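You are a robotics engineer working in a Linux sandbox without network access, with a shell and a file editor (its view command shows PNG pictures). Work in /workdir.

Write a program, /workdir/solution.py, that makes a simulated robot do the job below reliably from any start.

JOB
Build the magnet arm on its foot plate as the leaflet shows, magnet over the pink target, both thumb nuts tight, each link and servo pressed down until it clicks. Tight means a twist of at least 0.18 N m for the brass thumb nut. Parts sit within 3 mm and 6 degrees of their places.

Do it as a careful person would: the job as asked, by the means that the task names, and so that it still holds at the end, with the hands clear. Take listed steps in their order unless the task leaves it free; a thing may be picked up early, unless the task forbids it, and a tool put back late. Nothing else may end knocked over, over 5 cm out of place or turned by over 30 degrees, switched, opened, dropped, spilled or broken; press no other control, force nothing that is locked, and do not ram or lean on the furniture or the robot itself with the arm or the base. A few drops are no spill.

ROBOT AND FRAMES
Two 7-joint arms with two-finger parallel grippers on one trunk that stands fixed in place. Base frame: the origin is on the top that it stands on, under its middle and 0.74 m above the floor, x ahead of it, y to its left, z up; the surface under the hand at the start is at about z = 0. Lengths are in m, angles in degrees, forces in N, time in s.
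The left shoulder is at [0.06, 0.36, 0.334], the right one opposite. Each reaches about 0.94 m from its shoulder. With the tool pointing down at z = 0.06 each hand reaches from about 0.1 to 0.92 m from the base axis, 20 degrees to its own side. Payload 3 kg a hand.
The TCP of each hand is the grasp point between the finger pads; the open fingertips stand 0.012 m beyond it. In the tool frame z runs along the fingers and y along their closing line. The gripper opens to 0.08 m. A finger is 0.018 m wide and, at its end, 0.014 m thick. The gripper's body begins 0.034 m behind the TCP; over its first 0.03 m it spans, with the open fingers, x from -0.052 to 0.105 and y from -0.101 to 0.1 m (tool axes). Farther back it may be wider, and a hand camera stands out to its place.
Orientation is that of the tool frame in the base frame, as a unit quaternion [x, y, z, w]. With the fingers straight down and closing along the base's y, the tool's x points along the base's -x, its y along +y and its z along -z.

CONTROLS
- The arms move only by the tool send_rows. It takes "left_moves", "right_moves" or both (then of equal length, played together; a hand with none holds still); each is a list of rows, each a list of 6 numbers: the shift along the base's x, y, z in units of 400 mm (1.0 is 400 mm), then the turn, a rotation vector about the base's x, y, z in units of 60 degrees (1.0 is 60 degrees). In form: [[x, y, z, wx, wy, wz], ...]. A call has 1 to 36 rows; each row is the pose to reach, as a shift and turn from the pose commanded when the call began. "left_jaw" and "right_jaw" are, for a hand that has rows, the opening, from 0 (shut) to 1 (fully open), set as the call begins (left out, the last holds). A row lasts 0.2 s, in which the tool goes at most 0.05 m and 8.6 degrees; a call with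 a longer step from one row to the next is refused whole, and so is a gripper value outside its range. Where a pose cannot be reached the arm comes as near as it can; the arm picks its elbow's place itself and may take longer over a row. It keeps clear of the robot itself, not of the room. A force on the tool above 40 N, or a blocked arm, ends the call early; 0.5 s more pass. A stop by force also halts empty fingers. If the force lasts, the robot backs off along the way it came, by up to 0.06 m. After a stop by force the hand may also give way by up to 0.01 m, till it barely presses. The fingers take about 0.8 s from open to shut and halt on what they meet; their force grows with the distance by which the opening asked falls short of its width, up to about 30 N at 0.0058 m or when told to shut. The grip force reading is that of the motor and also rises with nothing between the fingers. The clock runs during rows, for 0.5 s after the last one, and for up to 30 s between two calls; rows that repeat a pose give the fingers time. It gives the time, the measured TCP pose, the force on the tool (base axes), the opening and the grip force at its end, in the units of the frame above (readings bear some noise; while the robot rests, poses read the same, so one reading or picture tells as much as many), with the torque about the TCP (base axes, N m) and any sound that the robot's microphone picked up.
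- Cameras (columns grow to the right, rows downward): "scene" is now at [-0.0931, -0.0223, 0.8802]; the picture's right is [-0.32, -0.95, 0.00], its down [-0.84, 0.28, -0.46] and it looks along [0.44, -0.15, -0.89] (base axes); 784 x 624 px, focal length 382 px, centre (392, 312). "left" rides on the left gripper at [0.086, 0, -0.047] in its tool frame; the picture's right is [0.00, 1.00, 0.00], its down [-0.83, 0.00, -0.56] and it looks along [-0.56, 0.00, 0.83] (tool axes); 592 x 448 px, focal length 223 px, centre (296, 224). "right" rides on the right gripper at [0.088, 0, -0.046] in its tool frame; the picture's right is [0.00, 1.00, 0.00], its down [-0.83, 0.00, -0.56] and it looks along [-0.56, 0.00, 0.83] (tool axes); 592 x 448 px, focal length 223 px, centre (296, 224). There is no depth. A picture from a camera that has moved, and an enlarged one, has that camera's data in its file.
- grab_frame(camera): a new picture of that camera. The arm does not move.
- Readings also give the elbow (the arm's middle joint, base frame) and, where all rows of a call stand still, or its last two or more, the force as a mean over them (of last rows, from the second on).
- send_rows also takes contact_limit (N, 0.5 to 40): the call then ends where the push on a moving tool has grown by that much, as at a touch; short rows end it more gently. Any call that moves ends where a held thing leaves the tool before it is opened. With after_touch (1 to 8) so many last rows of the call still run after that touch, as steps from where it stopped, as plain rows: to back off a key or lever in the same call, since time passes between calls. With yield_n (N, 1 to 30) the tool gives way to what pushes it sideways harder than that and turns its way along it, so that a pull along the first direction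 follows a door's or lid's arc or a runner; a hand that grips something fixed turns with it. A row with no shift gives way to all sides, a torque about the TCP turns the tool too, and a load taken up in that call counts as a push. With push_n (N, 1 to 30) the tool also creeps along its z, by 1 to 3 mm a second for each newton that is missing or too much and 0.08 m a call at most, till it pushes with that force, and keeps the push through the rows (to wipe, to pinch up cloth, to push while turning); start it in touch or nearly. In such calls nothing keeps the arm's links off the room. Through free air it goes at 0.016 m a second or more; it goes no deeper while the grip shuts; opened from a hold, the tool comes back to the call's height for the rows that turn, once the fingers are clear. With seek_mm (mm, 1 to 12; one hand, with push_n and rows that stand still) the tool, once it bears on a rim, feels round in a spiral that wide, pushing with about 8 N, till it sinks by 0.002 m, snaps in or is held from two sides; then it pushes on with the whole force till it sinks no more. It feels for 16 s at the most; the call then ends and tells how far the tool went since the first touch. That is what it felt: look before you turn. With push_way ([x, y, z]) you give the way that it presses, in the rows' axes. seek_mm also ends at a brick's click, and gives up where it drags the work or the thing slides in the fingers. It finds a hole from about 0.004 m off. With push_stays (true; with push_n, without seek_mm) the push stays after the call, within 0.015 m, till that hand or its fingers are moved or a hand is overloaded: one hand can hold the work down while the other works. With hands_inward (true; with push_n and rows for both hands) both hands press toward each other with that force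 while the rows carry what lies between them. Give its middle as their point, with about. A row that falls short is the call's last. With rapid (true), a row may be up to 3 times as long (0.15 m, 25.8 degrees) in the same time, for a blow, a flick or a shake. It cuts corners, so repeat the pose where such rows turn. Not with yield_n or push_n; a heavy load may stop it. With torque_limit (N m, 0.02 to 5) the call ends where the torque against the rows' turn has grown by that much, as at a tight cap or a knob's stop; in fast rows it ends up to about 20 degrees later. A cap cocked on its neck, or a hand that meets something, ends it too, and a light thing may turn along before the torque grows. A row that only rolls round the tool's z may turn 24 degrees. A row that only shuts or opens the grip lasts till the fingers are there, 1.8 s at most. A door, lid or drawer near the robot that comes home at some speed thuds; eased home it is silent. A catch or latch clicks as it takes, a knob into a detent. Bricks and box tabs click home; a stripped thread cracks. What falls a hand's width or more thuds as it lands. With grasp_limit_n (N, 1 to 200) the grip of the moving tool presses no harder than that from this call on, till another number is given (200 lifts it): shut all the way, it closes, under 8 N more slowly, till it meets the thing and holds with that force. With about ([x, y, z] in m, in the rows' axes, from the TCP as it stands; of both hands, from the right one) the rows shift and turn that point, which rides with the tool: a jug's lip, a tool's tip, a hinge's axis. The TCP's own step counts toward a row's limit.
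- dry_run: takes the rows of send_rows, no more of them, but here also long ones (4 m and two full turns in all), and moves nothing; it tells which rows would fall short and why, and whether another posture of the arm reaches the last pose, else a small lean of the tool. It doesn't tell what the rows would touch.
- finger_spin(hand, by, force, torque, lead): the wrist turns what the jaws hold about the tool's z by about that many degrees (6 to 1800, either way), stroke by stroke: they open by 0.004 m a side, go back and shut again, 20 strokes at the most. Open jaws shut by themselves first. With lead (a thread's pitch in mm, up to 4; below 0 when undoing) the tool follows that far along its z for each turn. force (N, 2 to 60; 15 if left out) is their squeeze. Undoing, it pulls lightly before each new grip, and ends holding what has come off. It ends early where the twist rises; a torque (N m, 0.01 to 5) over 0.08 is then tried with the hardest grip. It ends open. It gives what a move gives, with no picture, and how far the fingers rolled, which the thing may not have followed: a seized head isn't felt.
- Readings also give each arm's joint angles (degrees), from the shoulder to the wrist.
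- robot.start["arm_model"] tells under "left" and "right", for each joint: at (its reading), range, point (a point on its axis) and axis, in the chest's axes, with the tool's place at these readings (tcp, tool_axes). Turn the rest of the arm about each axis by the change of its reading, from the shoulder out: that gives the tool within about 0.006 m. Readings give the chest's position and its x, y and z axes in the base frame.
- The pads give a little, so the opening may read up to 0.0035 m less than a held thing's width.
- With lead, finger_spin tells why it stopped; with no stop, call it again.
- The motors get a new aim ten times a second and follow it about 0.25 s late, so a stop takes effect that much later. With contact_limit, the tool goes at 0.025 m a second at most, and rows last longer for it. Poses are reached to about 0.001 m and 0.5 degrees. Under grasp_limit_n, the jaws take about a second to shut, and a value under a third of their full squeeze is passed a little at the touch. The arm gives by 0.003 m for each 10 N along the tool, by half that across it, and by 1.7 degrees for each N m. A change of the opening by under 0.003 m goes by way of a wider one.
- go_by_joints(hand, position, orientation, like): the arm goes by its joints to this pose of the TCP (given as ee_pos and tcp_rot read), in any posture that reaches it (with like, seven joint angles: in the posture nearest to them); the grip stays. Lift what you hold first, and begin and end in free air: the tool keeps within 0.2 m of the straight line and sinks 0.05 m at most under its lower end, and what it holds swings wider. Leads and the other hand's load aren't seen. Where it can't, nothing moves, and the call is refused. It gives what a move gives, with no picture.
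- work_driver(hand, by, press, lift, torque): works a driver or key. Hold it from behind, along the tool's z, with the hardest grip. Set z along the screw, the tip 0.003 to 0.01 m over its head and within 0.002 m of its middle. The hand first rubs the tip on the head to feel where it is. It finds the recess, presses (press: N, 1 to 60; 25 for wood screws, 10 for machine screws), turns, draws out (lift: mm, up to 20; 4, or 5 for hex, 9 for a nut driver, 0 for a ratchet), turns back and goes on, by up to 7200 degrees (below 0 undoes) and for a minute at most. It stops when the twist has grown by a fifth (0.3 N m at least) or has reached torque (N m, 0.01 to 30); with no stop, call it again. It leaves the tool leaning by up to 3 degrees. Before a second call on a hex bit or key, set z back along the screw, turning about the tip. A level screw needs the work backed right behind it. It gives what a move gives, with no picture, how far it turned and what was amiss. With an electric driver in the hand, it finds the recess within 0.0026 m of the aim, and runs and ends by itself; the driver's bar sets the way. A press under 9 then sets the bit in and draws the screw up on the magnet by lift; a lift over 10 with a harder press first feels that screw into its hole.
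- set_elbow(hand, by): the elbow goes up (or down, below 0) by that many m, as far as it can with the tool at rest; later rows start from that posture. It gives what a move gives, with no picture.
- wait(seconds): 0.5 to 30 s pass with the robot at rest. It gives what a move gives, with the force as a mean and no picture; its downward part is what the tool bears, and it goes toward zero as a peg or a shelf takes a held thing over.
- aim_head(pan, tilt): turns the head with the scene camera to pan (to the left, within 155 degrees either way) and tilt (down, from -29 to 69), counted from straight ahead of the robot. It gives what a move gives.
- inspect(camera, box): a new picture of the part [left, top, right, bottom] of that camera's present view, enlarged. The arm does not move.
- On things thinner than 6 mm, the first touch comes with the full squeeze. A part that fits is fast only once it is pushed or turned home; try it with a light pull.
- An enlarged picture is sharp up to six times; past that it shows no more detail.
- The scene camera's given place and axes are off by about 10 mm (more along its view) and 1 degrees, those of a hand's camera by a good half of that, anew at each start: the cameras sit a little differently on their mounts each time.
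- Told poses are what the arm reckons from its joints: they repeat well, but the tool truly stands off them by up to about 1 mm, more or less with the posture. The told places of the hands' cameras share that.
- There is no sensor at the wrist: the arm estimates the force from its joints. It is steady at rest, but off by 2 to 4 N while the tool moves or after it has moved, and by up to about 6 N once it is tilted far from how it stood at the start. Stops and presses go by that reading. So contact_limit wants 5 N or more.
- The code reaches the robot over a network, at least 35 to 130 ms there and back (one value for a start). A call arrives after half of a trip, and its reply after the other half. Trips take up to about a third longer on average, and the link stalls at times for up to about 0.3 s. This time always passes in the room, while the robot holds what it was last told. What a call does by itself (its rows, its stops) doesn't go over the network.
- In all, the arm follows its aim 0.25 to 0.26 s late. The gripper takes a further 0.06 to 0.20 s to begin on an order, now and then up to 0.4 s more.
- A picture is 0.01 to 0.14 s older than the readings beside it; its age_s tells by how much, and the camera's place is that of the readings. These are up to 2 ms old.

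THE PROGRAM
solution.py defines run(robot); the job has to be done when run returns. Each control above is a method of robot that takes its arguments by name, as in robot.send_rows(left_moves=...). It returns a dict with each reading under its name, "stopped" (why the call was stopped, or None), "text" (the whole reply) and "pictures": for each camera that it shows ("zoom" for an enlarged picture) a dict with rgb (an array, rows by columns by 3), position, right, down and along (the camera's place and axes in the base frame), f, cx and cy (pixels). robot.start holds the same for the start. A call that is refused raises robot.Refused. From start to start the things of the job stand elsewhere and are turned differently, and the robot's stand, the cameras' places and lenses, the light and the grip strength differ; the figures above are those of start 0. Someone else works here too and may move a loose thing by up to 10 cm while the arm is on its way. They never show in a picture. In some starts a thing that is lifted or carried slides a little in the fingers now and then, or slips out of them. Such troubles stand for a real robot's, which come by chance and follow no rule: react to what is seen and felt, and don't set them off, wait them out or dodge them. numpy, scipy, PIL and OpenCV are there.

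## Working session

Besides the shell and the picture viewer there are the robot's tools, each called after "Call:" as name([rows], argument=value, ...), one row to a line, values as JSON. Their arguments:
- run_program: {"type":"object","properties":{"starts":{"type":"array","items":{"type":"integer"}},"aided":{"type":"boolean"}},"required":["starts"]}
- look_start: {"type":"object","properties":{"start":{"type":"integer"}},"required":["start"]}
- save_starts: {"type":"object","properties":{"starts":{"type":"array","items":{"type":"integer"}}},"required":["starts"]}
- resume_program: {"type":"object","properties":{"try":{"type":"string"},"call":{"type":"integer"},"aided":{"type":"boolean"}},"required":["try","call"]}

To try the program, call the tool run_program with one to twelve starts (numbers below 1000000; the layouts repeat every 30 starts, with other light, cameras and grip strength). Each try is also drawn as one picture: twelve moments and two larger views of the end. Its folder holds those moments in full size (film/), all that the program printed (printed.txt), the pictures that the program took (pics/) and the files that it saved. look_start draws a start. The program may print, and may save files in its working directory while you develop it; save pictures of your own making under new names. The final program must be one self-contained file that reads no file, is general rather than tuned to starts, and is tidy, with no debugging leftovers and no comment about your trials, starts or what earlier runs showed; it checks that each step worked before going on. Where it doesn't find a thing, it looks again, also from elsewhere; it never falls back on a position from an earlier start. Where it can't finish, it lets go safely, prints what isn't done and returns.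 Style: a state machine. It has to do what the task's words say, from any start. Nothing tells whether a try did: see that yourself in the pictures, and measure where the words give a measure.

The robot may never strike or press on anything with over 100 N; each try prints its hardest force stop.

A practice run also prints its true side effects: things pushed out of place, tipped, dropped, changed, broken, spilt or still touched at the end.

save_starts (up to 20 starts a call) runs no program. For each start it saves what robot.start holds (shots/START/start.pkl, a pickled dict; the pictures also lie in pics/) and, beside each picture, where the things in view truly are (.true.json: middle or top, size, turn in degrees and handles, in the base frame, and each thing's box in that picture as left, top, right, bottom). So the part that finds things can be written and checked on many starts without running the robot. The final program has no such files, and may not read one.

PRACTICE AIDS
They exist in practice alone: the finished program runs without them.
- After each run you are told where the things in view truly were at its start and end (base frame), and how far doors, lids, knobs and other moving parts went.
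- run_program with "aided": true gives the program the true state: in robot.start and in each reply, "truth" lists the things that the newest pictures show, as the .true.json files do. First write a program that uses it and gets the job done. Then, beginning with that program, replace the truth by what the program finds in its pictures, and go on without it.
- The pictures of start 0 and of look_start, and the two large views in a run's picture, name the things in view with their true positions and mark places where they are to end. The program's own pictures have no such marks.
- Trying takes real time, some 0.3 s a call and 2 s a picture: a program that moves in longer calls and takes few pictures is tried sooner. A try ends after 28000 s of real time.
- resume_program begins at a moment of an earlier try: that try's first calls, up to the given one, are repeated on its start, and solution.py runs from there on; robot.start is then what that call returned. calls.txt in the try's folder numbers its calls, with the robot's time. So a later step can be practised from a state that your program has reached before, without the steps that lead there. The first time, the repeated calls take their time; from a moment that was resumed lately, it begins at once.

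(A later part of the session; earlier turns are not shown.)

```bash
cd /workdir; cat src/h_finding.py src/i_scene.py; cat dev/f5.py dev/f4.py dev/f1.py dev/data.py
```

```text
# ---------------------------------------------------------------- finding things on the table

def ramp(values, zero, one):
    return np.clip((values - zero) / (one - zero), 0, 1)


def grown(mask, cells):
    disc = cv2.getStructuringElement(cv2.MORPH_ELLIPSE, (2 * cells + 1,) * 2)
    return cv2.dilate(mask.astype(np.uint8), disc) > 0


class Ground:
    """A picture laid flat on the table: log brightness, redness and yellowness for each cell."""

    CELL = 2 * MM
    X, Y = np.arange(-0.06, 0.8, CELL), np.arange(-0.95, 0.8, CELL)
    PLACES = np.stack(np.broadcast_arrays(X[:, None], Y, 0.0), -1)

    def __init__(self, view, robot_spheres):
        self.view, self.pixels = view, view.pixels(self.PLACES)
        self.seen = view.shows(self.pixels) & ~self.behind((), robot_spheres)
        red, green, blue = np.moveaxis(np.log(sample(view.smooth, self.pixels) + 4), -1, 0)
        self.tone = np.stack([green, red - green, green - blue], -1)
        self.free = self.odd = self.likeness = None

    def behind(self, things, spheres=()):
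        return sample(self.view.covered(things, spheres), self.pixels) > 0

    def flat(self, points):
        """Where the rays through some points meet the table."""
        eye = self.view.eye
        return eye[:2] + (points[..., :2] - eye[:2]) * eye[2] / np.maximum(eye[2] - points[..., 2:], 0.01)

    def cells(self, points):
        cells = np.round((self.flat(points) - self.PLACES[0, 0, :2]) / self.CELL).astype(int)
        return np.clip(cells[..., 0], 0, len(self.X) - 1), np.clip(cells[..., 1], 0, len(self.Y) - 1)

    def step(self, axis, near, far):
        """How much the tone changes across each cell, between the two bands `near` to `far` metres from it."""
        kernel = np.zeros(2 * round(far / self.CELL) + 1)
        count = round((far - near) / self.CELL)
        kernel[:count], kernel[-count:] = -1 / count, 1 / count
        return np.nan_to_num(correlate1d(np.where(self.seen[..., None], self.tone, np.nan), kernel, axis))

    def leaflets(self):
        """The leaflets, by their lower edges, where wood gives way to paper."""
        change = self.step(0, 0.002, 0.014)
        edge = ramp(-change[..., 2], 0, 0.1) + ramp(change[..., 0], -0.1, 0.2) * ramp(-change[..., 2], 0, 0.04)
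        width = round((CARD.shape.high[0] - CARD.shape.low[0]) / self.CELL)
        fronts, found = np.flatnonzero((self.X > 0.4) & (self.X < 0.66)), []
        across = np.arange(-width // 2, width // 2)
        while True:
            best = (1.1, None)
            for yaw in np.arange(-15, 15.1, 1):
                kernel = np.zeros((width + 1, width + 1), np.float32)
                kernel[width // 2 - np.round(across * math.tan(math.radians(yaw))).astype(int), across + width // 2] = 1
                votes = cv2.filter2D(edge, -1, kernel / width, borderType=cv2.BORDER_CONSTANT)[fronts]
                i, j = np.unravel_index(votes.argmax(), votes.shape)
                if votes[i, j] > best[0]:
                    best = (votes[i, j], Thing(CARD, frame(self.PLACES[fronts[i], j]) @ turn("z", yaw - 90)))
            if best[1] is None:
                return found
            found.append(best[1])
            best[1].score = best[0]  #D
            edge[grown(self.behind(found[-1:]), 10)] = 0

    def right_edge(self, leaflets):
        """Where the table meets the side wall: the wood's yellow ends there."""
        change = np.clip(self.step(1, 0.0, 0.02)[..., 2], -0.12, 0.12) * ~grown(self.behind(leaflets), 14)
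        votes = change[(self.X > 0.25) & (self.X < 0.7)].mean(0) * (self.Y < -0.3)
        if votes.max() < 0.025:
            raise Trouble("the table's right edge is not to be seen")
        self.votes = votes.max()  #D
        return self.Y[votes.argmax()]

    def read_paints(self, wall, known):
        """Compares each cell with the bare wood around it. `free` cells are table not hidden by known things."""
        table = (self.X[:, None] > -0.04) & (self.X[:, None] < 0.72) & (self.Y > wall + 0.005)
        self.free = self.seen & table & ~grown(self.behind(known), 2)
        if self.free.sum() < 500:
            raise Trouble("the picture shows too little of the table")
        wood = np.median(self.tone[self.free & (self.Y < max(0.4, self.Y[self.free.any(0)][0] + 0.2))], 0)
        for limits in ((0.9, 0.07, 0.1), (0.35, 0.04, 0.06), (0.2, 0.03, 0.035)):
            bare = (self.free & (np.abs(self.tone - wood) < limits).all(-1))[::5, ::5, None].astype(np.float32)
            sums = np.dstack([self.tone[::5, ::5] * bare, bare])
            sums = cv2.GaussianBlur(sums, (0, 0), 3.5) + 0.05 * cv2.GaussianBlur(sums, (0, 0), 12) + 1e-4 * sums.mean((0, 1))
            wood = cv2.resize(sums[..., :3] / sums[..., 3:], self.seen.shape[::-1])
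        light, red, yellow = np.moveaxis(self.tone - wood, -1, 0)
        self.dev = self.tone - wood  #D
        pale = ramp(-0.6 * red - yellow, 0.03, 0.11) * ramp(-red, 0.4, 0.25) * ramp(red, 0.15, 0.05)
        black = ramp(-light, 0.45, 0.8) * ramp(np.abs(red), 0.5, 0.3) * ramp(yellow, 0.5, 0.25)
        glare = ramp(light, 0.05, 0.2) * ramp(-red, 0.05, 0.1) * ramp(yellow, -0.08, 0.0)
        paints = {
            "black": black,
            "grey": pale * ramp(-light, 1.2, 0.8),
            "white": pale,
            "steel": np.maximum(np.maximum(pale, black), ramp(light, 0.15, 0.3)),
            "red": ramp(red, 0.15, 0.45),
            "pink": ramp(red, 0.05, 0.2) * ramp(-yellow, 0.08, 0.2),
            "blue": ramp(-red, 0.2, 0.4) * ramp(-yellow, 0.2, 0.4),
            "yellow": np.maximum(ramp(yellow, 0.12, 0.4) * ramp(np.abs(red), 0.55, 0.35), glare),
        }
        self.odd = np.maximum(np.max(list(paints.values()), 0), ramp(-red, 0.2, 0.4)) > 0.6
        paints["wood"] = (0.55 + 0.25 * ramp(yellow, 0.0, 0.06)) * ~self.odd
        self.likeness = {paint: np.where(self.seen, 2 * value - 1, 0).astype(np.float32)
                         for paint, value in paints.items()}

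    def patches(self, kind):
        """The cells of each patch of a kind's paint that could be a thing of that kind, likeliest first."""
        painted = (self.likeness[kind.paint] > 0) & grown(self.free, 12)
        count, labels = cv2.connectedComponents(grown(painted, 2).astype(np.uint8))
        area = (kind.shape.paints == kind.paint).sum() / 4
        whole, free = (np.bincount(labels[cells], minlength=count) for cells in (painted, painted & self.free))
        misfit = np.abs(np.log(np.maximum(free, 1) / area))
        wanted = (free > 0.3 * whole) & (free > 0.08 * area)
        return [self.PLACES[labels == k] for k in np.argsort(misfit) if k and wanted[k]]

    def silhouette(self, shape, pose):
        """The skin points of a shape that the camera sees, about 3 mm apart, and their paints."""
        points = carry(pose, shape.skin)
        order = np.argsort(-points[:, 2])
        front = order[thinned(self.flat(points[order]), 3 * MM)]
        return points[front], shape.paints[front]

    def agreement(self, points, paints):
        """How well the cells behind painted points (... x n x 3) match their paints, from -1 to 1."""
        rows, columns = self.cells(points)
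        total = weights = 0.0
        for paint in set(paints):
            chosen = paints == paint
            weight = math.sqrt(chosen.sum()) * (0.3 if paint == "wood" else 1)
            total = total + weight * self.likeness[paint][rows[..., chosen], columns[..., chosen]].mean(-1)
            weights += weight
        return total / weights

    def guesses(self, kind, rest, patch):
        """For each heading of a resting thing: how well it can be laid over a patch, and the pose for that."""
        patch = patch[thinned(patch, max(2.9 * MM, math.sqrt(len(patch) / 250) * self.CELL))]
        eye, whole = self.view.eye, 360 / kind.folds if rest[2, 2] ** 2 > 0.999 else 360
        own = carry(rest, kind.shape.skin[kind.shape.paints == kind.paint].mean(0))
        start = eye + (patch.mean(0) - eye) * (1 - own[2] / eye[2])
        for yaw in np.arange(0, whole, whole / math.ceil(math.radians(whole) * kind.shape.radius / (8 * MM))):
            pose = frame(start * (1, 1, 0)) @ turn("z", yaw) @ frame(-own * (1, 1, 0)) @ rest
            points, paints = self.silhouette(kind.shape, pose)
            main = points[paints == kind.paint]
            if len(main) < 3:
                continue
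            key = main[np.linalg.norm(self.flat(main) - self.flat(main).mean(0), axis=1).argmin()]
            shifts = (eye + (patch - eye) * (1 - key[2] / eye[2]) - key) * (1, 1, 0)
            some = np.concatenate([np.flatnonzero(paints == paint)[::1 + (paints == paint).sum() // 120]
                                   for paint in set(paints)])
            values = self.agreement(points[some] + shifts[:, None], paints[some])
            best = values > values.max() - 0.03
            middle = np.linalg.norm(shifts[best] - shifts[best].mean(0), axis=1).argmin()
            yield values.max(), frame(shifts[best][middle]) @ pose


# ---------------------------------------------------------------- what is where

class Scene:
    """What the robot knows of the table. `built` follows STEPS, so it begins with the plate."""

    def __init__(self):
        self.wall = -math.inf
        self.leaflets, self.built, self.loose = [], [], []
        self.clutter = np.zeros((0, 4))

    @property
    def things(self):
        return self.leaflets + self.built + self.loose

    def missing(self):
        """The kinds of the parts that are still needed and whose place is not known."""
        kinds = [step.kind for step in STEPS[len(self.built):]]
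        for thing in self.loose:
            if thing.kind in kinds:
                kinds.remove(thing.kind)
        return kinds

    def seat(self, number):
        """Where the part of a step is to stand."""
        step = STEPS[number]
        return (self.built[step.on].pose if step.on < len(self.built) else self.seat(step.on)) @ step.seat

    def step_of(self, thing):
        return next((n for n in range(len(self.built), len(STEPS)) if STEPS[n].kind is thing.kind), len(STEPS))

    def obstacles(self, without=(), until=0):
        """Spheres on everything in the way, as it will stand when the step `until` is due."""
        tower = self.built + [Thing(STEPS[n].kind, self.seat(n)) for n in range(len(self.built), until)]
        loose = [thing for thing in self.loose if thing not in without and self.step_of(thing) >= until]
        return np.concatenate([self.clutter] + [
            spheres(carry(thing.pose, thing.shape.cloud), margin)
            for things, margin in ((tower, 0.0), (loose, 2 * MM), (self.leaflets, 10 * MM)) for thing in things])


def resting_prior(kind, pose, shift=6, yaw=8):
    """How far a thing that rests on the table may be from a guess of its pose."""
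    return stiffness(pose, (shift, shift, 1), (0.5, 0.5, yaw if kind is not COIL or pose[2, 2] ** 2 < 0.9 else 0.01))


class Finder:
    """Finds things in pictures and enters them in the scene."""

    ORDER = (YELLOW_LINK, RED_LINK, BRACKET, BASE_SERVO, SHOULDER_SERVO, ELBOW_SERVO, TURNTABLE, COIL, NUT, CORE)

    def __init__(self, rig, scene):
        self.rig, self.scene = rig, scene
        self.grounds = []

    def ground(self, camera, view):
        ground = Ground(view, self.rig.body(camera))
        ground.read_paints(self.scene.wall, self.scene.things + camera.blinkers())
        return ground

    def identify(self, camera, ground, kind, rests):
        """The fit of a thing of this kind that the picture shows, checked in an enlarged picture, or None."""
        blockers, options = self.scene.things + camera.blinkers(), []
        for patch in ground.patches(kind)[:6]:
            guesses = [sorted(ground.guesses(kind, rest, patch), key=lambda guess: -guess[0]) for rest in rests]
            top = max(found[0][0] for found in guesses if found) if any(guesses) else -1
            options.append((top, [pose for found in guesses for value, pose in found[:4] if value > top - 0.25]))
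        for top, poses in sorted(options, key=lambda option: -option[0])[:3]:
            if top < (0.0 if kind in (PLATE, CORE_IN_BLOCK) else 0.3):
                break
            view = camera.look(np.concatenate([carry(pose, kind.shape.corners) for pose in poses]), 0.01)
            fits = [fit_pose(view, kind.shape, pose, 0.006, resting_prior(kind, pose), blockers, 500) for pose in poses]
            fit = max(fits, key=lambda fit: fit.score)
            paint = ground.agreement(*ground.silhouette(kind.shape, fit.pose))
            self.log(kind, top, fit, paint, view)  #D
            if fit.score > 0.45 and paint > top - 0.3:
                return fit
        return None

    def scan(self, camera, view):
        """Looks for the missing parts in one picture."""
        ground = self.ground(camera, view)
        for kind in sorted(self.scene.missing(), key=self.ORDER.index):
            fit = self.identify(camera, ground, CORE_IN_BLOCK if kind is CORE else kind, [np.eye(4)])
            if fit:
                found = [Thing(kind, fit.pose)]
                if kind is CORE:
                    found = [Thing(BLOCK, fit.pose), Thing(CORE, raised(fit.pose, 4 * MM))]
                self.scene.loose += found
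                ground.free &= ~grown(ground.behind(found), 3)
        self.grounds.append(ground)

    def map_clutter(self):
        """Enters all else that stands on the table, as columns that no picture looks through."""
        heights = np.arange(0.01, 0.12, 0.012)
        points = Ground.PLACES[::5, ::5, None] + heights[:, None] * UP
        empty, taken = np.zeros(points.shape[:3], bool), np.zeros(points.shape[:3], bool)
        for ground in self.grounds:
            cells = ground.cells(points)
            odd = grown(cv2.erode(ground.odd.astype(np.uint8), np.ones((5, 5))), 5)
            empty |= (ground.free & ~odd)[cells]
            taken |= (ground.free & odd & ~grown(ground.behind(self.scene.things), 8))[cells]
        points = points[np.logical_and.accumulate(~empty & taken[..., :1], axis=2)]
        known = np.r_[self.scene.obstacles(), self.rig.feet]
        distance, nearest = cKDTree(known[:, :2]).query(points[:, :2])
        self.scene.clutter = spheres(points[distance > known[nearest, 3] + 0.015], 0.008)


from f4 import *
import sys
from multiprocessing import Pool
class Cam:
    def __init__(s,e,v): s.e,s.v=e,v
    def look(s,*a): return s.v
    def blinkers(s): return []
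class R:
    feet=np.concatenate([MAST]+[arm_foot(KIN[h]) for h in SIDES])
    def body(s,cam):
        b=body(cam.e)
        if cam.e['cam']!='scene':
            T=cam.e['tool']; h=cam.e['width']/2
            b=np.r_[b,np.concatenate([rod(carry(T,(0,sg*(h+.008),.003)),carry(T,(0,sg*(h+.018),-.034)),.017) for sg in(-1,1)]),rod(carry(T,(0,-.1,-.062)),carry(T,(0,.1,-.062)),.04)]
        return b
def one(s):
    D,L,w=setup(s); TH=things(s,D); out=[]; G=[]
    for name,idx in (('head',(2,3,1,4)),('left',(8,6,7)),('right',(15,13,14)),('wide',(5,12))):
        sc=Scene(); sc.wall=w; sc.leaflets=L; sc.built=[TH[0]]; F=Finder(R(),sc); t0=time.time(); log=[]
        def lg(kind,top,fit,paint,view):
            k=BLOCK if kind is CORE_IN_BLOCK else kind
            d=min([(np.linalg.norm(t.pose[:2,3]-fit.pose[:2,3])*1000,abs((heading(t.pose)-heading(fit.pose)+180/k.folds)%(360/k.folds)-180/k.folds)) for t in TH if t.kind is k] or [(999,0)])
            log.append((kind.name,float(top),fit.score,float(paint),*d))
        F.log=lg
        for i in idx:
            e=D[i]; v=View(e['picture'],C[s][e['cam']]); F.scan(Cam(e,v),v)
        out.append((s,name,[k.name for k in sc.missing()],log,time.time()-t0))
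        if name!='wide': G+=F.grounds
    sc.loose=TH[1:]; F.grounds=G; F.map_clutter()
    return out,sc.clutter,[t.pose[:2,3] for t in TH]
if __name__=='__main__':
    with Pool(2) as p: RES=p.map(one,[int(a) for a in sys.argv[1:]] or STARTS)
    S=collections.defaultdict(list); ims=[]
    for out,cl,ps in RES:
        for s,name,miss,log,t in out:
            print(s,name,round(t),'missing',[m.split()[0]+m.split()[-1][:2] for m in miss],'WRONG',[(l[0],*np.round(l[1:],2)) for l in log if l[2]>.45 and l[3]>l[1]-.3 and (l[4]>8 or l[5]>10)])
            for l in log: S[(l[0],l[4]<8 and l[5]<10)].append(l[1:4])
        im=np.zeros((240,600,3),np.uint8)
        for x,y,z,r in cl[np.argsort(cl[:,2])]: cv2.circle(im,(int((.8-y)*350),int((.65-x)*350)),2,(int(60+z*1700),int(60+z*800),60),-1)
        for x,y in ps: cv2.circle(im,(int((.8-y)*350),int((.65-x)*350)),3,(0,255,0),-1)
        ims.append(im)
    mont(ims,2)
    for k in sorted(S):
        a=np.array(S[k]); print(k[0][:14].ljust(14),k[1],len(a),' | '.join(' '.join(f'{x:5.2f}' for x in np.percentile(a[:,j],[0,10,50,90,100])) for j in range(3)))
from f1 import *
import collections
C=pickle.load(open('cams.pkl','rb')); S=collections.defaultdict(list)
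def setup(s):
    D=data(s); e=D[0]; g=Ground(View(e['picture'],C[s]['scene']),body(e)); L=g.leaflets(); return D,L,g.right_edge(L)
def things(s,D):
    out=[Thing(PLATE,C[s]['plate'])]
    for t in truths(D):
        if t['name'] in KN: out.append(Thing(KN[t['name']],tpose(t)))
        if 'wood' in t['name']: out.append(Thing(BLOCK,tpose(t)))
    return out
if __name__=='__main__':
  for s in STARTS:
    D,L,w=setup(s); TH=things(s,D); print(s,[(carry(l.pose,[0,.0965,0])[:2],round(heading(l.pose))) for l in L],[(t['centre'][:2],t['yaw']) for t in truths(D) if 'leaflet' in t['name']],round(w-C[s]['plate'][1,3],3))
    for i in (1,2,3,4,6,7,8,13,14,15,11,18):
        e=D[i]; v=View(e['picture'],C[s][e['cam']]); g=Ground(v,body(e)); g.read_paints(w,L)
        for t in TH:
            p,pa=g.silhouette(t.shape,t.pose); r,c=g.cells(p)
            if g.free[r,c].mean()<.95: continue
            for q in set(pa):
                m=pa==q
                if m.sum()>3: S[(q,t.kind.name)].append(np.r_[np.median(g.dev[r[m],c[m]],0),g.likeness[q][r[m],c[m]].mean()])
  for k in sorted(S):
    a=np.array(S[k]); print(k[0],k[1][:14].ljust(14),len(a),' | '.join(' '.join(f'{x:5.2f}' for x in np.percentile(a[:,j],[3,25,75,97])) for j in range(4)))
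from data import *
import time
ST0=pickle.load(open('/workdir/shots/0/start.pkl','rb'))
chest=frame(ST0["chest position"], np.array(ST0["chest axes"]).T)
KIN={h:Kinematics(ST0['arm_model'][h],chest) for h in SIDES}
def body(e): return np.concatenate([MAST]+[np.r_[arm_foot(KIN[h]),arm_links(KIN[h],e['joints'][h])] for h in SIDES])
def gimg(g): 
    return np.ascontiguousarray(sample(g.view.rgb,g.pixels)[::-1,::-1])
if __name__=='__main__':
  ims=[]
  for s in STARTS:
    D=data(s); e=D[0]; v=View(e['picture']); t=time.time(); g=Ground(v,body(e)); t1=time.time(); L=g.leaflets(); t2=time.time(); sd=g.table_sides(0,L)
    print(s,[(carry(l.pose,[0,.0965,0])[:2],round(heading(l.pose)),round(l.score,2)) for l in L],[(t['centre'][:2],t['yaw']) for t in truths(D) if 'leaflet' in t['name']],np.round(sd,3),round(t1-t,2),round(t2-t1,2))
    g.read_paints(sd,L); 
    P=[max(g.guesses(PLATE,np.eye(4),p),key=lambda x:x[0]) for p in g.patches(PLATE)]; print('   ',[(round(a,2),p[:2,3],round(heading(p))) for a,p in P],round(time.time()-t2,2))
    im=gimg(g); im[~g.free[::-1,::-1]]//=2; im[(g.odd&g.free)[::-1,::-1]]=(255,0,255); ims.append(im[60:,60:-60])
  mont(ims,2,labels=STARTS)
from vis import *
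STARTS=[0,5,6,9,11,13,18,44]
def data(s):
    D=pickle.load(open(f'/workdir/runs/015_start{s}/data.pkl','rb'))
    for e in D:
        p=dict(e['pic']); p['rgb']=cv2.imdecode(p['rgb'],1); e['picture']=p
    return D
KINDS=list(dict.fromkeys(s.kind for s in STEPS[1:])); KN={k.name:k for k in KINDS}
def truths(D):
    T={}
    for e in D:
        for t in e['truth']: T[(t['name'],round(t['centre'][0],2),round(t['centre'][1],2))]=t
    return list(T.values())
def tpose(t): return frame(t['centre'][:2]+[t['foot_top_z'][0]])@turn('z',t['yaw'])
```

```bash
cd /workdir; cat dev/e4.py; ls runs; ls shots; cat dev/mont.py dev/vis.py
```

```text
import pickle
np.set_printoptions(precision=2,suppress=True,linewidth=200)
def extra(r): return [l[:150] for l in r['text'].split('\n') if not l.startswith(('left_','right_','chest','head','clock','left j','right j'))]
REC=[]
def rec(tag,arm,view,items):
    REC.append(dict(tag=tag,cam=arm.hand,rgb=cv2.imencode('.png',view.rgb)[1],told=view.told,pose=view.pose,f=view.f,centre=view.centre,tool=arm.pose,items=[(n,f.pose,f.score) for n,f in items]))
def mm(T): s=untwist(T); return (s[:3]*1000).round(2),np.degrees(s[3:]).round(2)
class J:
    def __init__(s,robot,plate):
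        s.rig=Rig(robot); s.plate=plate; s.built=[]; s.cal=[]; s.loose=[]
        for t in robot.start['truth']:
            for k in KINDS:
                if k.name==t['name']: s.loose.append([k,frame(t['centre'][:2]+[t['foot_top_z'][0]])@turn('z',t['yaw'])])
        c=[p for k,p in s.loose if k is CORE]; s.block=frame(list(c[0][:2,3])+[0])@turn('z',heading(c[0])) if c else None
    def space(s,skip=None,built=True):
        Y,Z=np.meshgrid(np.arange(-.25,.8,.01),np.arange(0,.27,.01)); P=[np.c_[.495+Z.ravel()*.5,Y.ravel(),Z.ravel()],carry(s.plate,PLATE.cloud)]
        P+=[carry(p,k.shape.cloud) for k,p in s.loose if p is not skip]+[carry(p,st.kind.shape.cloud) for st,p in zip(LEAFLET,s.built)]
        if s.block is not None: P.append(carry(s.block,WOOD_BLOCK.cloud))
        return Space(np.concatenate(P),-0.515)
    def go(s,a,T,low=None,load=None,skip=None):
        sp=s.space(skip); b=stroke_postures(a.kinematics,T if low is None else low,T,sp,a.joints); travel(a,T,b[2],sp,load)
    def park(s,a): s.go(a,tool_down([0.42,0.38 if a.hand=='left' else -0.33,0.62],180))
    def calibrate(s,a):
        obs=[]; p0=s.plate; first=not s.cal; s.cal.append(a.hand)
        az=math.degrees(math.atan2(*(s.plate[:2,3]-a.kinematics.shoulder[:2])[::-1]))+180+(45 if a.hand=='right' else -45)
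        for x,yaw in ((.12,-120),(.05,0),(.05,120),(-.02,120)):
            p=carry(s.plate,[x,0,.16]); s.go(a,tool_down(p,az+yaw)); v=a.look(carry(s.plate,PLATE.corners),.02)
            F=fit_pose(v,PLATE,s.plate,.014,stiffness(s.plate,(15,15,15),(2,2,2))); rec('cal',a,v,[('plate',F)])
            if F.score<.5: print('bad view',F.score); continue
            obs.append((v.told,inverse(v.pose)@F.pose)); mid=frame(PLATE.middle); sg=.005 if first else .001
            def res(x):
                P=p0@twist([x[6],x[7],0,0,0,x[8]])
                return np.concatenate([untwist(inverse(P@mid)@t@twist(x[:6])@f@mid)/np.repeat([.0004,.002],3) for t,f in obs]+[x/[.008,.008,.008,.015,.015,.015,sg,sg,.1]])
            o=least_squares(res,np.zeros(9),x_scale=.001); x=o.x; a.correction=twist(x[:6]); s.plate=p0@twist([x[6],x[7],0,0,0,x[8]])
            print('cal',a.hand,round(F.score,2),mm(a.correction),s.plate[:2,3]*1000,round(heading(s.plate),2),round(o.cost,1))
    def seat(s,i):
        st=LEAFLET[i]; return (s.plate if st.on<0 else s.built[st.on])@st.seat
    def pick(s,i,hands=HANDS,near=None):
        st=LEAFLET[i];k=st.kind
        item=min([e for e in s.loose if e[0] is k],key=lambda e:0 if near is None else np.hypot(*(e[1][:2,3]-near))); P=item[1]; sp=s.space(P); best=None
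        n=12 if k is NUT else k.folds or 12
        for hand in hands:
          a=s.rig.arms[hand]
          for g in k.grips:
           for roll in (0,-8,8,-15,15):
            T=P@g.pose@turn('x',roll); room=min(sp.hand_room(T@frame([0,0,-h]),g.width+.02) for h in(0,.03,.06))
            if room<.003: continue
            b=stroke_postures(a.kinematics,T,raised(T,.1),sp,a.joints)
            if b is None: continue
            for j in range(n):
                U=s.seat(i)@turn('z',360*j/n)@g.pose; r2=sp.hand_room(U,g.width+.01); b2=stroke_postures(a.kinematics,U,raised(U,st.depth*MM+.04),sp,b[2])
                if b2 is None or r2<0: continue
                c=g.cost+b[0]+b2[0]+max(0,.012-room)*500+(max(0,.004-r2)*500)+abs(roll)*.7
                if best is None or c<best[0]: best=(c,g,j,room,r2,hand,roll)
            if room>.012: break
        c,g,j,room,r2,hand,roll=best; print('plan',k.name,hand,round(c,1),round(heading(g.pose)),j,round(room,4),round(r2,4),'roll',roll)
        a=s.rig.arms[hand]; o=s.rig.arms['left' if hand=='right' else 'right']
        if o.pose[2,3]<.55: s.park(o)
        G=g.pose@turn('x',roll); T=P@G; a.jaws(min(.08,g.width+.022)); s.go(a,T@frame([0,0,-.09]),T)
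        v=a.look(carry(P,k.shape.corners),.012); F=fit_pose(v,k.shape,P,.004,stiffness(P,(4,4,.5),(.2,.2,10 if k is NUT else 3 if k.folds else .01)),[(finger_shape(a.width),a.pose)]+([(WOOD_BLOCK,s.block)] if k is CORE else [])); rec('pick',a,v,[(k.name,F)])
        print(' seen',round(F.score,2),mm(inverse(P)@F.pose)); P=F.pose; T=P@G
        a.glide(T@frame([0,0,-.025]),.1); r=a.shift(a.way_to(T),.025,contact_limit=10); print(' down',r['stopped'],mm(inverse(T)@a.pose))
        r=a.jaws(0); print(' width',a.width,a.read('gripper_force'),g.width,a.read('ft_force'),extra(r)); H=inverse(a.pose)@P if not roll else inverse(g.pose)
        s.loose=[e for e in s.loose if e is not item]
        a.shift([0,0,.06 if k is CORE else .02],.05); a.glide(raised(P@g.pose,.1)); return a,H,j,g
    def save(s,name,*more):
        rob=s.rig.robot; s.rig.robot=None; pickle.dump((s,more),open(f'ck_{name}.pkl','wb')); s.rig.robot=rob; print('CK',name,s.rig.readings['clock'],CALLS[0])
def load(robot,path):
    s,more=pickle.load(open(path,'rb')); s.rig.robot=robot
    if 'clock' in robot.start: s.rig.readings=robot.start
    for e in s.loose: e[0]=[k for k in KINDS if k.name==e[0].name][0]
    return s,more
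CALLS=[0]
_call=Rig.call
def _c(self,control,**kw):
    CALLS[0]+=1; return _call(self,control,**kw)
Rig.call=_c
class J(J):
    def held(s,a,k,H,v):
        G=a.pose@H; return fit_pose(v,k.shape,G,.003,stiffness(G,(1.5,.7,.7),(.5,1.5,10 if k is NUT else .7),a.pose[:3,:3]),[(finger_shape(a.width),a.pose)])
    def align(s,i,a,H,j):
        st=LEAFLET[i];k=st.kind; n=12 if k is NUT else k.folds or 12; sym=turn('z',360*j/n)
        U=s.seat(i)@sym@inverse(H); look=raised(U,st.depth*MM+.03)@frame([-.015,0,0]); s.go(a,look,U,Load(k.shape,H)); a.shift([0,0,0])
        base,B=(PLATE,s.plate) if st.on<0 else (LEAFLET[st.on].kind.shape,s.built[st.on])
        v=a.look(np.r_[carry(a.pose@H,k.shape.corners),carry(s.seat(i),k.shape.corners)],.012)
        F=s.held(a,k,H,v); H2=inverse(a.pose)@F.pose
        others=[(x.kind.shape,p) for x,p in zip(LEAFLET,s.built) if p is not B]+([(PLATE,s.plate)] if st.on>=0 else [])
        G=fit_pose(v,base,B,.002,stiffness(B,(1.5,1.5,.5),(.3,.3,1)),[(finger_shape(a.width),a.pose),(k.shape,F.pose)]+others)
        rec('align',a,v,[(k.name,F),('plate' if st.on<0 else LEAFLET[st.on].kind.name,G)])
        print(' held',round(F.score,2),mm(inverse(H)@H2),'base',round(G.score,2),G.count,mm(inverse(B)@G.pose))
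        return G.pose@st.seat@sym@inverse(H2),H2
    def say(s,tag,a,r,U): print('  ',tag,round(r['clock'],1),'off',*mm(frame(rotation=s.plate[:3,:3].T)@frame(a.pose[:3,3]-U[:3,3],a.pose[:3,:3]@U[:3,:3].T)@frame(rotation=s.plate[:3,:3])),'F',a.read('ft_force'),'w',a.width,extra(r))
    def insert(s,i,a,U):
        st=LEAFLET[i]; pre=raised(U,st.depth*MM+.003); a.glide(raised(pre,.004),.08); a.glide(pre,.05)
        for _ in range(3):
            w=a.way_to(pre)
            if np.linalg.norm(w[:2])<.00025: break
            a.shift(w*.6)
        s.say('pre',a,s.rig.readings,U)
        r=a.shift([0,0,-.009],.008,contact_limit=6); s.say('mouth',a,r,U)
        if r['stopped']:
            r=a.rows([np.zeros(6)]*2,push_n=8,seek_mm=3); s.say('seek',a,r,U)
        left=a.pose[2,3]-U[2,3]
        if left>.001 and not r['stopped']:
            r=a.shift([0,0,-left-.002],.015,contact_limit=6); s.say('slide',a,r,U)
    def press(s,a,U,ns=(8,14,20,26)):
        for n in ns:
            r=a.rows([np.zeros(6)]*6,push_n=n); s.say(f'push{n}',a,r,U)
            if 'click' in r['text']: break
    def release(s,i,a,g,U):
        st=LEAFLET[i];k=st.kind
        r=a.jaws(min(.08,g.width+.012)); s.say('open',a,r,U); a.shift([0,0,.05],.08); P=s.seat(i)
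        v=a.look(carry(P,k.shape.corners),.012); F=fit_pose(v,k.shape,P,.003,stiffness(P,(2,2,2),(2,2,2 if k.folds else .01)),[(finger_shape(a.width),a.pose),(PLATE,s.plate)]+[(x.kind.shape,p) for x,p in zip(LEAFLET,s.built)]); rec('check',a,v,[(k.name,F)])
        print(' check',round(F.score,2),mm(inverse(P)@F.pose),'in plate',mm(inverse(s.plate)@F.pose)); s.built.append(P)
002_start3
003_start3
004_start3
005_start3
006_start3
007_start3
008_start3
009_start3
010_start3
011_start3
012_start3
013_start3
015_start0
015_start11
015_start13
015_start18
015_start44
015_start5
015_start6
015_start9
0
1
10
11
12
13
14
15
16
17
18
19
2
3
4
5
6
7
8
9
import sys,pickle,numpy as np,cv2
def mont(ims,cols,path='/tmp/m.png',scale=1.0,labels=None):
    ims=[cv2.resize(np.ascontiguousarray(m),None,fx=scale,fy=scale,interpolation=cv2.INTER_AREA) if scale!=1 else np.ascontiguousarray(m).copy() for m in ims]
    H=max(m.shape[0] for m in ims);W=max(m.shape[1] for m in ims)
    o=np.zeros((H*((len(ims)+cols-1)//cols),W*cols,3),np.uint8)
    for i,m in enumerate(ims):
        if labels: cv2.putText(m,str(labels[i]),(4,16),0,0.5,(0,255,0),1)
        o[(i//cols)*H:(i//cols)*H+m.shape[0],(i%cols)*W:(i%cols)*W+m.shape[1]]=m
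    cv2.imwrite(path,o[:,:,::-1])
if __name__=='__main__':
    R=pickle.load(open(sys.argv[1],'rb')); idx=[int(a) for a in sys.argv[2].split(',')]
    mont([R[i]['pic']['rgb'] for i in idx],int(sys.argv[3]),scale=float(sys.argv[4]) if len(sys.argv)>4 else 1,labels=idx)
from build import *
from mont import mont
import pickle
np.set_printoptions(precision=3,suppress=True,linewidth=200)
def overlay(view,items,im=None,gain=1.0,col=(0,255,0)):
    im=np.clip(255*(view.rgb/255.)**(1/gain),0,255).astype(np.uint8).copy() if im is None else im
    for shape,pose in items:
        _,p=shape.seen_from(carry(inverse(pose),view.eye))
        for u in view.pixels(carry(pose,p)):
            x,y=int(round(u[0])),int(round(u[1]))
            if 0<=x<im.shape[1]-1 and 0<=y<im.shape[0]-1: im[y,x]=col; im[y,x+1]=col
    return im
```

View /workdir/start0/pics/000_scene.png

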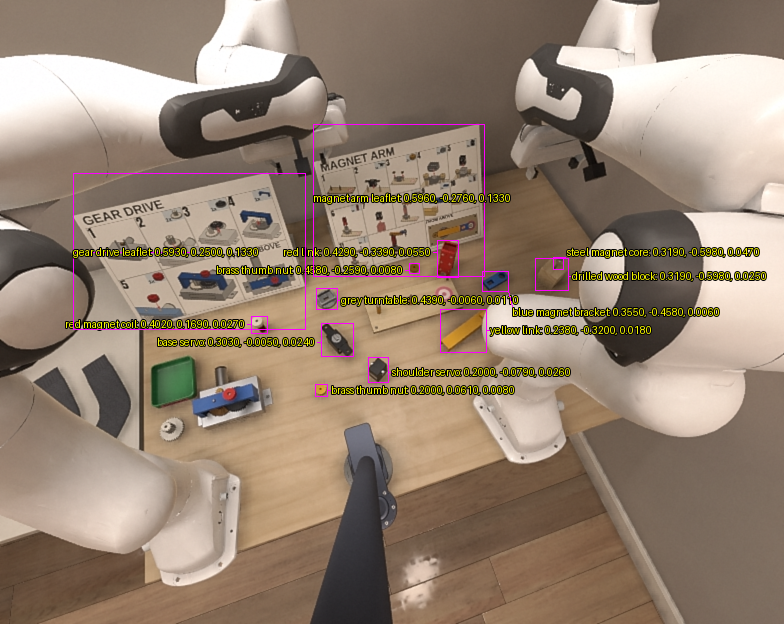

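```bash
cd /workdir; ls runs/013_start3 runs/015_start0; cat runs/013_start3/printed.txt | cut -c1-260 | head -80; cat dev/e5.py | head -60; cat dev/mk2.sh; cat dev/lay.py
```

```text
runs/013_start3:
calls.txt
ck_a3.pkl
ck_a4.pkl
ck_a5.pkl
ck_a6.pkl
ck_s3.pkl
ck_s4.pkl
ck_s5.pkl
ck_s6.pkl
film
film.png
pics
printed.txt
rec.pkl
solution.py

runs/015_start0:
calls.txt
data.pkl
film
film.png
pics
printed.txt
solution.py
turn 30 {'torque_limit': 0.05} 29.0 [ 0.1  -0.22  0.13] 0.0381 ['stopped in row 10 (right hand): the torque grew by the amount asked; the commanded pose is now the measured one'] [([0.354, 0.123, 0.057], -30.0), ([0.354, 0.037, 0.057], -57.0)]
turn 30 {'torque_limit': 0.1} 30.0 [ 0.25 -0.11  0.15] 0.0381 [] [([0.354, 0.123, 0.057], -30.0), ([0.354, 0.037, 0.057], -57.0)]
turn 30 {'torque_limit': 0.15} 30.3 [ 0.23 -0.47  0.12] 0.0381 [] [([0.354, 0.123, 0.057], -30.0), ([0.354, 0.037, 0.057], -57.0)]
turn 30 {'torque_limit': 0.15} 1.3 [ 0.19 -0.15 -0.02] 0.0248 ['stopped in row 2 (right hand): the torque grew by the amount asked; the commanded pose is now the measured one'] [([0.354, 0.123, 0.057], -30.0), ([0.354, 0.037, 0.057], -57.0)]
turn 30 {'torque_limit': 0.2} 1.5 [ 0.2  -0.23  0.08] 0.0252 ['stopped in row 2 (right hand): the torque grew by the amount asked; the commanded pose is now the measured one'] [([0.354, 0.123, 0.057], -30.0), ([0.354, 0.037, 0.057], -56.0)]
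turn 30 {'torque_limit': 0.25} 5.5 [ 0.38 -0.08 -0.06] 0.0248 ['stopped in row 3 (right hand): the torque grew by the amount asked; the commanded pose is now the measured one'] [([0.354, 0.123, 0.057], -30.0), ([0.354, 0.037, 0.057], -57.0)]
turn 30 {'torque_limit': 0.3} 23.7 [ 0.25 -0.25  0.12] 0.0248 ['stopped in row 9 (right hand): the torque grew by the amount asked; the commanded pose is now the measured one'] [([0.354, 0.123, 0.057], -30.0), ([0.354, 0.037, 0.057], -61.0)]
turn 30 {'torque_limit': 0.4} 29.6 [ 0.23 -0.23  0.21] 0.0252 [] [([0.354, 0.123, 0.057], -30.0), ([0.354, 0.037, 0.057], -62.0)]
turn 30 {'torque_limit': 0.5} 30.2 [ 0.19 -0.1   0.01] 0.0248 [] [([0.354, 0.123, 0.057], -30.0), ([0.354, 0.037, 0.057], -63.0)]
turn 30 {'torque_limit': 0.7} 29.4 [ 0.08 -0.04  0.36] 0.0248 [] [([0.354, 0.123, 0.057], -30.0), ([0.354, 0.037, 0.057], -64.0)]
plan grey turntable left 16.2 -155 0 0.0048 0.0104 roll 8
 seen 0.71 (array([1.7 , 0.29, 0.66]), array([ 0.03, -0.31,  0.05]))
 down stopped in row 6 (left hand): the force on the tool changed by as much as was asked; the commanded pose now lies on the row's line, as far along as the tool got (array([ 0.  ,  0.38, -5.34]), array([-0.13,  0.1 ,  0.03]))
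 width 0.0458 31.7 0.055 [ 0.4 -1.7  2.5] []
 held 0.25 (array([-1.32, -1.96, -0.99]), array([-0.84,  2.07,  0.8 ])) base 0.69 717 (array([1.77, 0.31, 0.45]), array([0.13, 0.1 , 0.44]))
CK a3 631.1 207
   pre 636.0 off [-0.3   0.01 14.79] [-0.15 -0.59 -0.16] F [ 0.1 -1.4  4.4] w 0.0451 ['stops so far: 1, the hardest at 42 N', 'stopped in row 1 (left hand): the force on the tool passed its limit at 42 N (the readings are from after the stop); the commanded po
   mouth 637.1 off [-0.6   0.01 14.79] [-0.13 -0.33 -0.16] F [-0.2 -0.4  2.6] w 0.0451 ['stops so far: 1, the hardest at 42 N', "stopped in row 2 (left hand): the force on the tool changed by as much as was asked; the commanded pose now lies on the row's line,
   seek 643.8 off [-3.    0.5  14.49] [ 0.07 -0.7  -1.91] F [0.3 0.1 2.9] w 0.0451 ['the left tool went since the first touch: [0.0006, 0.0021, -0.0002]', 'stops so far: 2, the hardest at 42 N', 'stopped in row 2 (left hand): the force on the tool passed its l
   push6 645.8 off [-3.    0.7  14.39] [ 0.01 -0.79 -1.91] F [-1.6  0.7  8. ] w 0.0451 ['stops so far: 2, the hardest at 42 N']
   open 647.3 off [-3.    0.7  14.49] [-0.03 -0.64 -1.81] F [-0.7 -0.8  0.6] w 0.0672 ['stops so far: 2, the hardest at 42 N']
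 check 0.16 (array([ 2.67,  0.58, -6.24]), array([0.71, 2.34, 3.07])) in plate (array([ 2.67,  0.58, 46.46]), array([0.71, 2.34, 3.07]))
CK s3 648.7 218
plan shoulder servo right 3.7 90 1 0.038 0.0161 roll 0
 seen 0.73 (array([ 0.14,  0.06, -0.44]), array([ 0.63, -0.08,  0.04]))
 down None (array([-0.74,  0.4 ,  0.35]), array([-0.1 ,  0.03, -0.12]))
 width 0.0357 31.8 0.036000000000000004 [-1.  -0.2 -0.4] ['stops so far: 2, the hardest at 42 N']
 held 0.68 (array([ 0.09, -1.1 ,  0.66]), array([-0.42,  0.12, -0.79])) base 0.16 1004 (array([ 0.94, -2.28, -0.13]), array([0.05, 0.12, 0.64]))
CK a4 668.4 232
   pre 671.4 off [-0.13 -0.14 15.23] [-0.17 -0.23 -0.13] F [-0.7 -0.7 -0.9] w 0.0357 ['stops so far: 2, the hardest at 42 N']
   mouth 673.2 off [ 0.07 -0.13  6.23] [-0.17 -0.23 -0.13] F [ 0.4 -0.3 -1.4] w 0.0357 ['stops so far: 2, the hardest at 42 N']
   slide 674.7 off [ 0.07  0.27 -1.37] [-0.17 -0.23 -0.13] F [-0.6 -0.9 -1.5] w 0.0357 ['stops so far: 2, the hardest at 42 N', "stopped in row 3 (right hand): the force on the tool changed by as much as was asked; the commanded pose now lies on the row's line
   push8 676.5 off [-0.24  0.66 -1.37] [-0.06 -0.    0.33] F [-1.5 -1.   6.6] w 0.0357 ['stops so far: 2, the hardest at 42 N']
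   push14 678.4 off [-0.64  0.86 -1.47] [-0.06 -0.    0.21] F [-2.4 -3.  13.5] w 0.0357 ['stops so far: 2, the hardest at 42 N']
   push20 680.2 off [-1.14  1.06 -1.47] [0.06 0.   0.21] F [-1.8 -5.  18.9] w 0.0357 ['stops so far: 2, the hardest at 42 N']
   push26 682.0 off [-1.54  1.36 -1.57] [-0.06 -0.    0.21] F [-4.7 -5.2 25.6] w 0.0357 ['stops so far: 2, the hardest at 42 N']
   open 684.0 off [-1.54  1.36 -1.57] [-0.17 -0.    0.21] F [ 0.7 -0.8 -0.9] w 0.0476 ['stops so far: 2, the hardest at 42 N']
 check 0.21 (array([ 2.37,  2.08, -3.94]), array([ 2.49, -0.21,  1.73])) in plate (array([ 2.37,  2.08, 57.76]), array([ 2.49, -0.21,  1.73]))
CK s4 685.4 244
plan red link left 3.8 180 0 0.0889 0.0626 roll 0
 seen 0.8 (array([1.55, 1.53, 0.7 ]), array([ 0.17, -0.24, -0.1 ]))
 down None (array([-0.23,  0.19,  1.1 ]), array([ 0.29, -0.2 ,  0.29]))
 width 0.0347 31.7 0.0348 [-1.1  0.   1.6] ['stops so far: 2, the hardest at 42 N']
 held 0.78 (array([-0.58, -1.59,  0.7 ]), array([-0.96,  0.27, -0.32])) base 0.19 238 (array([-0.15, -0.39, -0.37]), array([ 0.7 , -0.07, -0.07]))
CK a5 706.0 259
   pre 709.0 off [ 0.09  0.14 29.46] [-0.07  0.05  0.2 ] F [0.3 0.5 2.8] w 0.0347 ['stops so far: 2, the hardest at 42 N']
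   mouth 710.8 off [ 0.19  0.15 19.86] [-0.07  0.05  0.2 ] F [ 0.9 -1.   1.5] w 0.0347 ['stops so far: 2, the hardest at 42 N']
   slide 713.0 off [-0.51 -0.26 -2.04] [-0.07  0.05  0.2 ] F [ 0.6 -0.6  2.3] w 0.0347 ['stops so far: 2, the hardest at 42 N']
   push8 714.9 off [ 0.09  0.34 -9.24] [-0.07  0.05  0.2 ] F [ 0.  -0.9  1.5] w 0.0347 ['stops so far: 2, the hardest at 42 N']
   push14 716.8 off [ -0.01   0.44 -25.74] [-0.07  0.05  0.2 ] F [0.8 0.2 0.8] w 0.0347 ['stops so far: 2, the hardest at 42 N']
   push20 718.6 off [  0.79   1.55 -36.24] [-0.4   0.38  0.2 ] F [-2.9  3.6 20. ] w 0.0347 ['stops so far: 2, the hardest at 42 N']
   push26 720.4 off [  1.48   1.95 -36.44] [-0.48 -0.03  0.03] F [-3.3  4.5 24.1] w 0.0347 ['stops so far: 2, the hardest at 42 N']
   open 722.9 off [  1.58   1.95 -36.34] [-0.48 -0.03  0.03] F [-0.1 -0.9  0.4] w 0.0465 ['stops so far: 2, the hardest at 42 N']
 check 0.4 (array([-0.02,  0.22, -2.19]), array([-0.05,  0.11, -0.09])) in plate (array([-0.02,  0.22, 85.51]), array([-0.05,  0.11, -0.09]))
CK s5 724.3 271
plan elbow servo left 3.5 90 0 0.029 0.0073 roll 0
 seen 0.75 (array([ 1.31, -2.72, -0.39]), array([ 0.32,  0.02, -0.13]))
 down None (array([ 0.11,  0.07, -0.09]), array([-0.02,  0.09, -0.03]))
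 width 0.0294 31.9 0.03 [0.1 0.6 1. ] ['stops so far: 2, the hardest at 42 N']
 held 0.67 (array([1.94, 2.04, 0.51]), array([-0.27, -0.1 ,  0.17])) base 0.11 606 (array([ 0.46, -1.31, -0.12]), array([-0.1 ,  0.02, -0.21]))
CK a6 743.0 286
   pre 747.6 off [-0.87  0.77 15.15] [-0.02 -0.21 -0.19] F [-1.3 -0.7  0.4] w 0.0297 ['stops so far: 2, the hardest at 42 N']
   mouth 749.5 off [-0.37  0.28  6.05] [-0.02 -0.21 -0.08] F [-0.1 -1.3  2. ] w 0.0297 ['stops so far: 2, the hardest at 42 N']
   slide 750.7 off [-0.27  0.68 -2.05] [-0.02 -0.21 -0.08] F [-0.2 -0.5  1. ] w 0.0297 ['stops so far: 2, the hardest at 42 N']
   push8 752.5 off [ -0.57   0.47 -10.95] [-0.02 -0.21 -0.08] F [ 0.2 -0.4  1.7] w 0.0297 ['stops so far: 2, the hardest at 42 N']
   push14 754.4 off [ -0.47   0.37 -27.55] [-0.02 -0.21 -0.08] F [-0.4 -0.8  2.1] w 0.0297 ['stops so far: 2, the hardest at 42 N']
   push20 756.2 off [  0.23   1.38 -36.55] [-0.02 -0.09 -0.19] F [-0.7  1.9 19.7] w 0.0297 ['heard: snap', 'stops so far: 2, the hardest at 42 N']
   push26 758.0 off [  0.53   1.78 -36.65] [ 0.09 -0.21 -0.19] F [-2.4  2.5 23. ] w 0.0297 ['stops so far: 2, the hardest at 42 N']
   open 760.4 off [  0.63   1.78 -36.55] [-0.02 -0.21 -0.19] F [0.8 1.  1.7] w 0.0416 ['stops so far: 2, the hardest at 42 N']
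 check 0.18 (array([-1.93,  1.89,  2.77]), array([ 3.98,  0.22, -1.77])) in plate (array([ -1.93,   1.89, 187.47]), array([ 3.98,  0.22, -1.77]))
CK s6 761.9 300
plan yellow link right 8.2 0 0 0.014 0.0051 roll 0
TROUBLE 771.0 go_by_joints was refused: it found no way there; nothing moved ['stops so far: 2, the hardest at 42 N']
{'name': 'yellow link', 'centre': [0.123, 0.174, 0.018], 'size': [0.142, 0.029, 0.036], 'yaw': 11.0, 'tilt': 0, 'foot_top_z': [0.0, 0.036]}
plan yellow link right 8.2 0 0 0.014 0.0051 roll 0
TROUBLE 777.5 go_by_joints was refused: it found no way there; nothing moved ['stops so far: 2, the hardest at 42 N']
{'name': 'yellow link', 'centre': [0.123, 0.174, 0.018], 'size': [0.142, 0.029, 0.036], 'yaw': 11.0, 'tilt': 0, 'foot_top_z': [0.0, 0.036]}
plan yellow link right 8.2 0 0 0.014 0.0051 roll 0
TROUBLE 784.1 go_by_joints was refused: it found no way there; nothing moved ['stops so far: 2, the hardest at 42 N']
{'name': 'yellow link', 'centre': [0.123, 0.174, 0.018], 'size': [0.142, 0.029, 0.036], 'yaw': 11.0, 'tilt': 0, 'foot_top_z': [0.0, 0.036]}
import traceback
def run(robot):
    import time; D=[]; print(time.time())
    try:
        rig=Rig(robot); L,R=rig.arms['left'],rig.arms['right']
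        def shot(tag,cam,box=None):
            r=rig.call('grab_frame',camera=cam) if box is None else rig.call('inspect',camera=cam,box=[int(b) for b in box])
            p=dict(r['pictures'][cam if box is None else 'zoom']); v=View(p); p['rgb']=cv2.imencode('.png',p['rgb'])[1]
            a=rig.arms.get(cam)
            D.append(dict(tag=tag,cam=cam,pic=p,truth=r.get('truth'),tool=a and a.pose,width=a and a.width,joints={h:x.joints for h,x in rig.arms.items()},widths={h:x.width for h,x in rig.arms.items()})); return v
        Y,Z=np.meshgrid(np.arange(-.6,.8,.02),np.arange(0,.27,.02)); sp=Space(np.c_[.48+Z.ravel()*.5,Y.ravel(),Z.ravel()],-.515)
        def go(a,T): travel(a,T,stroke_postures(a.kinematics,T,T,sp,a.joints)[2],sp)
        park=lambda a:tool_down([0.42,0.38 if a is L else -0.33,0.62],180)
        for a in (L,R): a.glide(raised(a.pose,.08))
        for a in (L,R): travel(a,park(a),stroke_postures(a.kinematics,park(a),park(a),sp,a.joints)[2],Space(sp.points,-2))
        rig.call('aim_head',pan=0,tilt=62)
        v=shot('head','scene')
        for y in (.33,0,-.33,-.55):
            shot('headtile','scene',v.box_around(np.array([[x,y+d,0] for x in (.03,.53) for d in (-.2,.2)]),0))
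        ly=max(-.17,min(0,[t['centre'][1] for t in robot.start['truth'] if t['name']=='magnet arm leaflet'][0]))
        for a,s in ((L,1),(R,-1)):
            T=tool_down([.44,ly+s*.17,.40],s*25) ; go(a,T)
            v=shot('wide',a.hand)
            for b in ((0,0,330,250),(262,0,592,250),(131,90,461,340)): shot('tile',a.hand,b)
            shot('fingers',a.hand,v.box_around(carry(a.pose,np.array([[x,y,z] for x in(-.01,.01) for y in(-.056,.056) for z in(-.02,.012)])),.006))
            a.jaws(.03); a.jaws(.03)
            shot('fingers',a.hand,v.box_around(carry(a.pose,np.array([[x,y,z] for x in(-.01,.01) for y in(-.031,.031) for z in(-.02,.012)])),.006))
            a.jaws(.08)
            T=tool_down([.33,ly+s*.06,.22],180-s*50); go(a,T); v=shot('near',a.hand)
            go(a,park(a))
    except Exception: traceback.print_exc()
    finally: print(time.time()); pickle.dump(D,open('data.pkl','wb'))
cd /workdir; cat src/[a-g]_*.py dev/e4.py > dev/build.py
(echo "import sys; sys.dont_write_bytecode=True; sys.path.insert(0,'/workdir/dev')"; echo "from build import *"; cat $1) > solution.py
import json,glob,sys
for s in range(20):
    T={}
    for c in ('scene','left','right'):
        for t in json.load(open(f'shots/{s}/pics/000_{c}.true.json'))['things']:
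            T[(t['name'],tuple(t['centre']))]=t
    print(s,' '.join(f"{t['name'].split()[0][:4]}{t['name'].split()[-1][:2]}({t['centre'][0]*1000:.0f},{t['centre'][1]*1000:.0f},{t['yaw']:.0f})" for t in sorted(T.values(),key=lambda t:t['name']) if t['name'] not in('drilled wood block',)))
```

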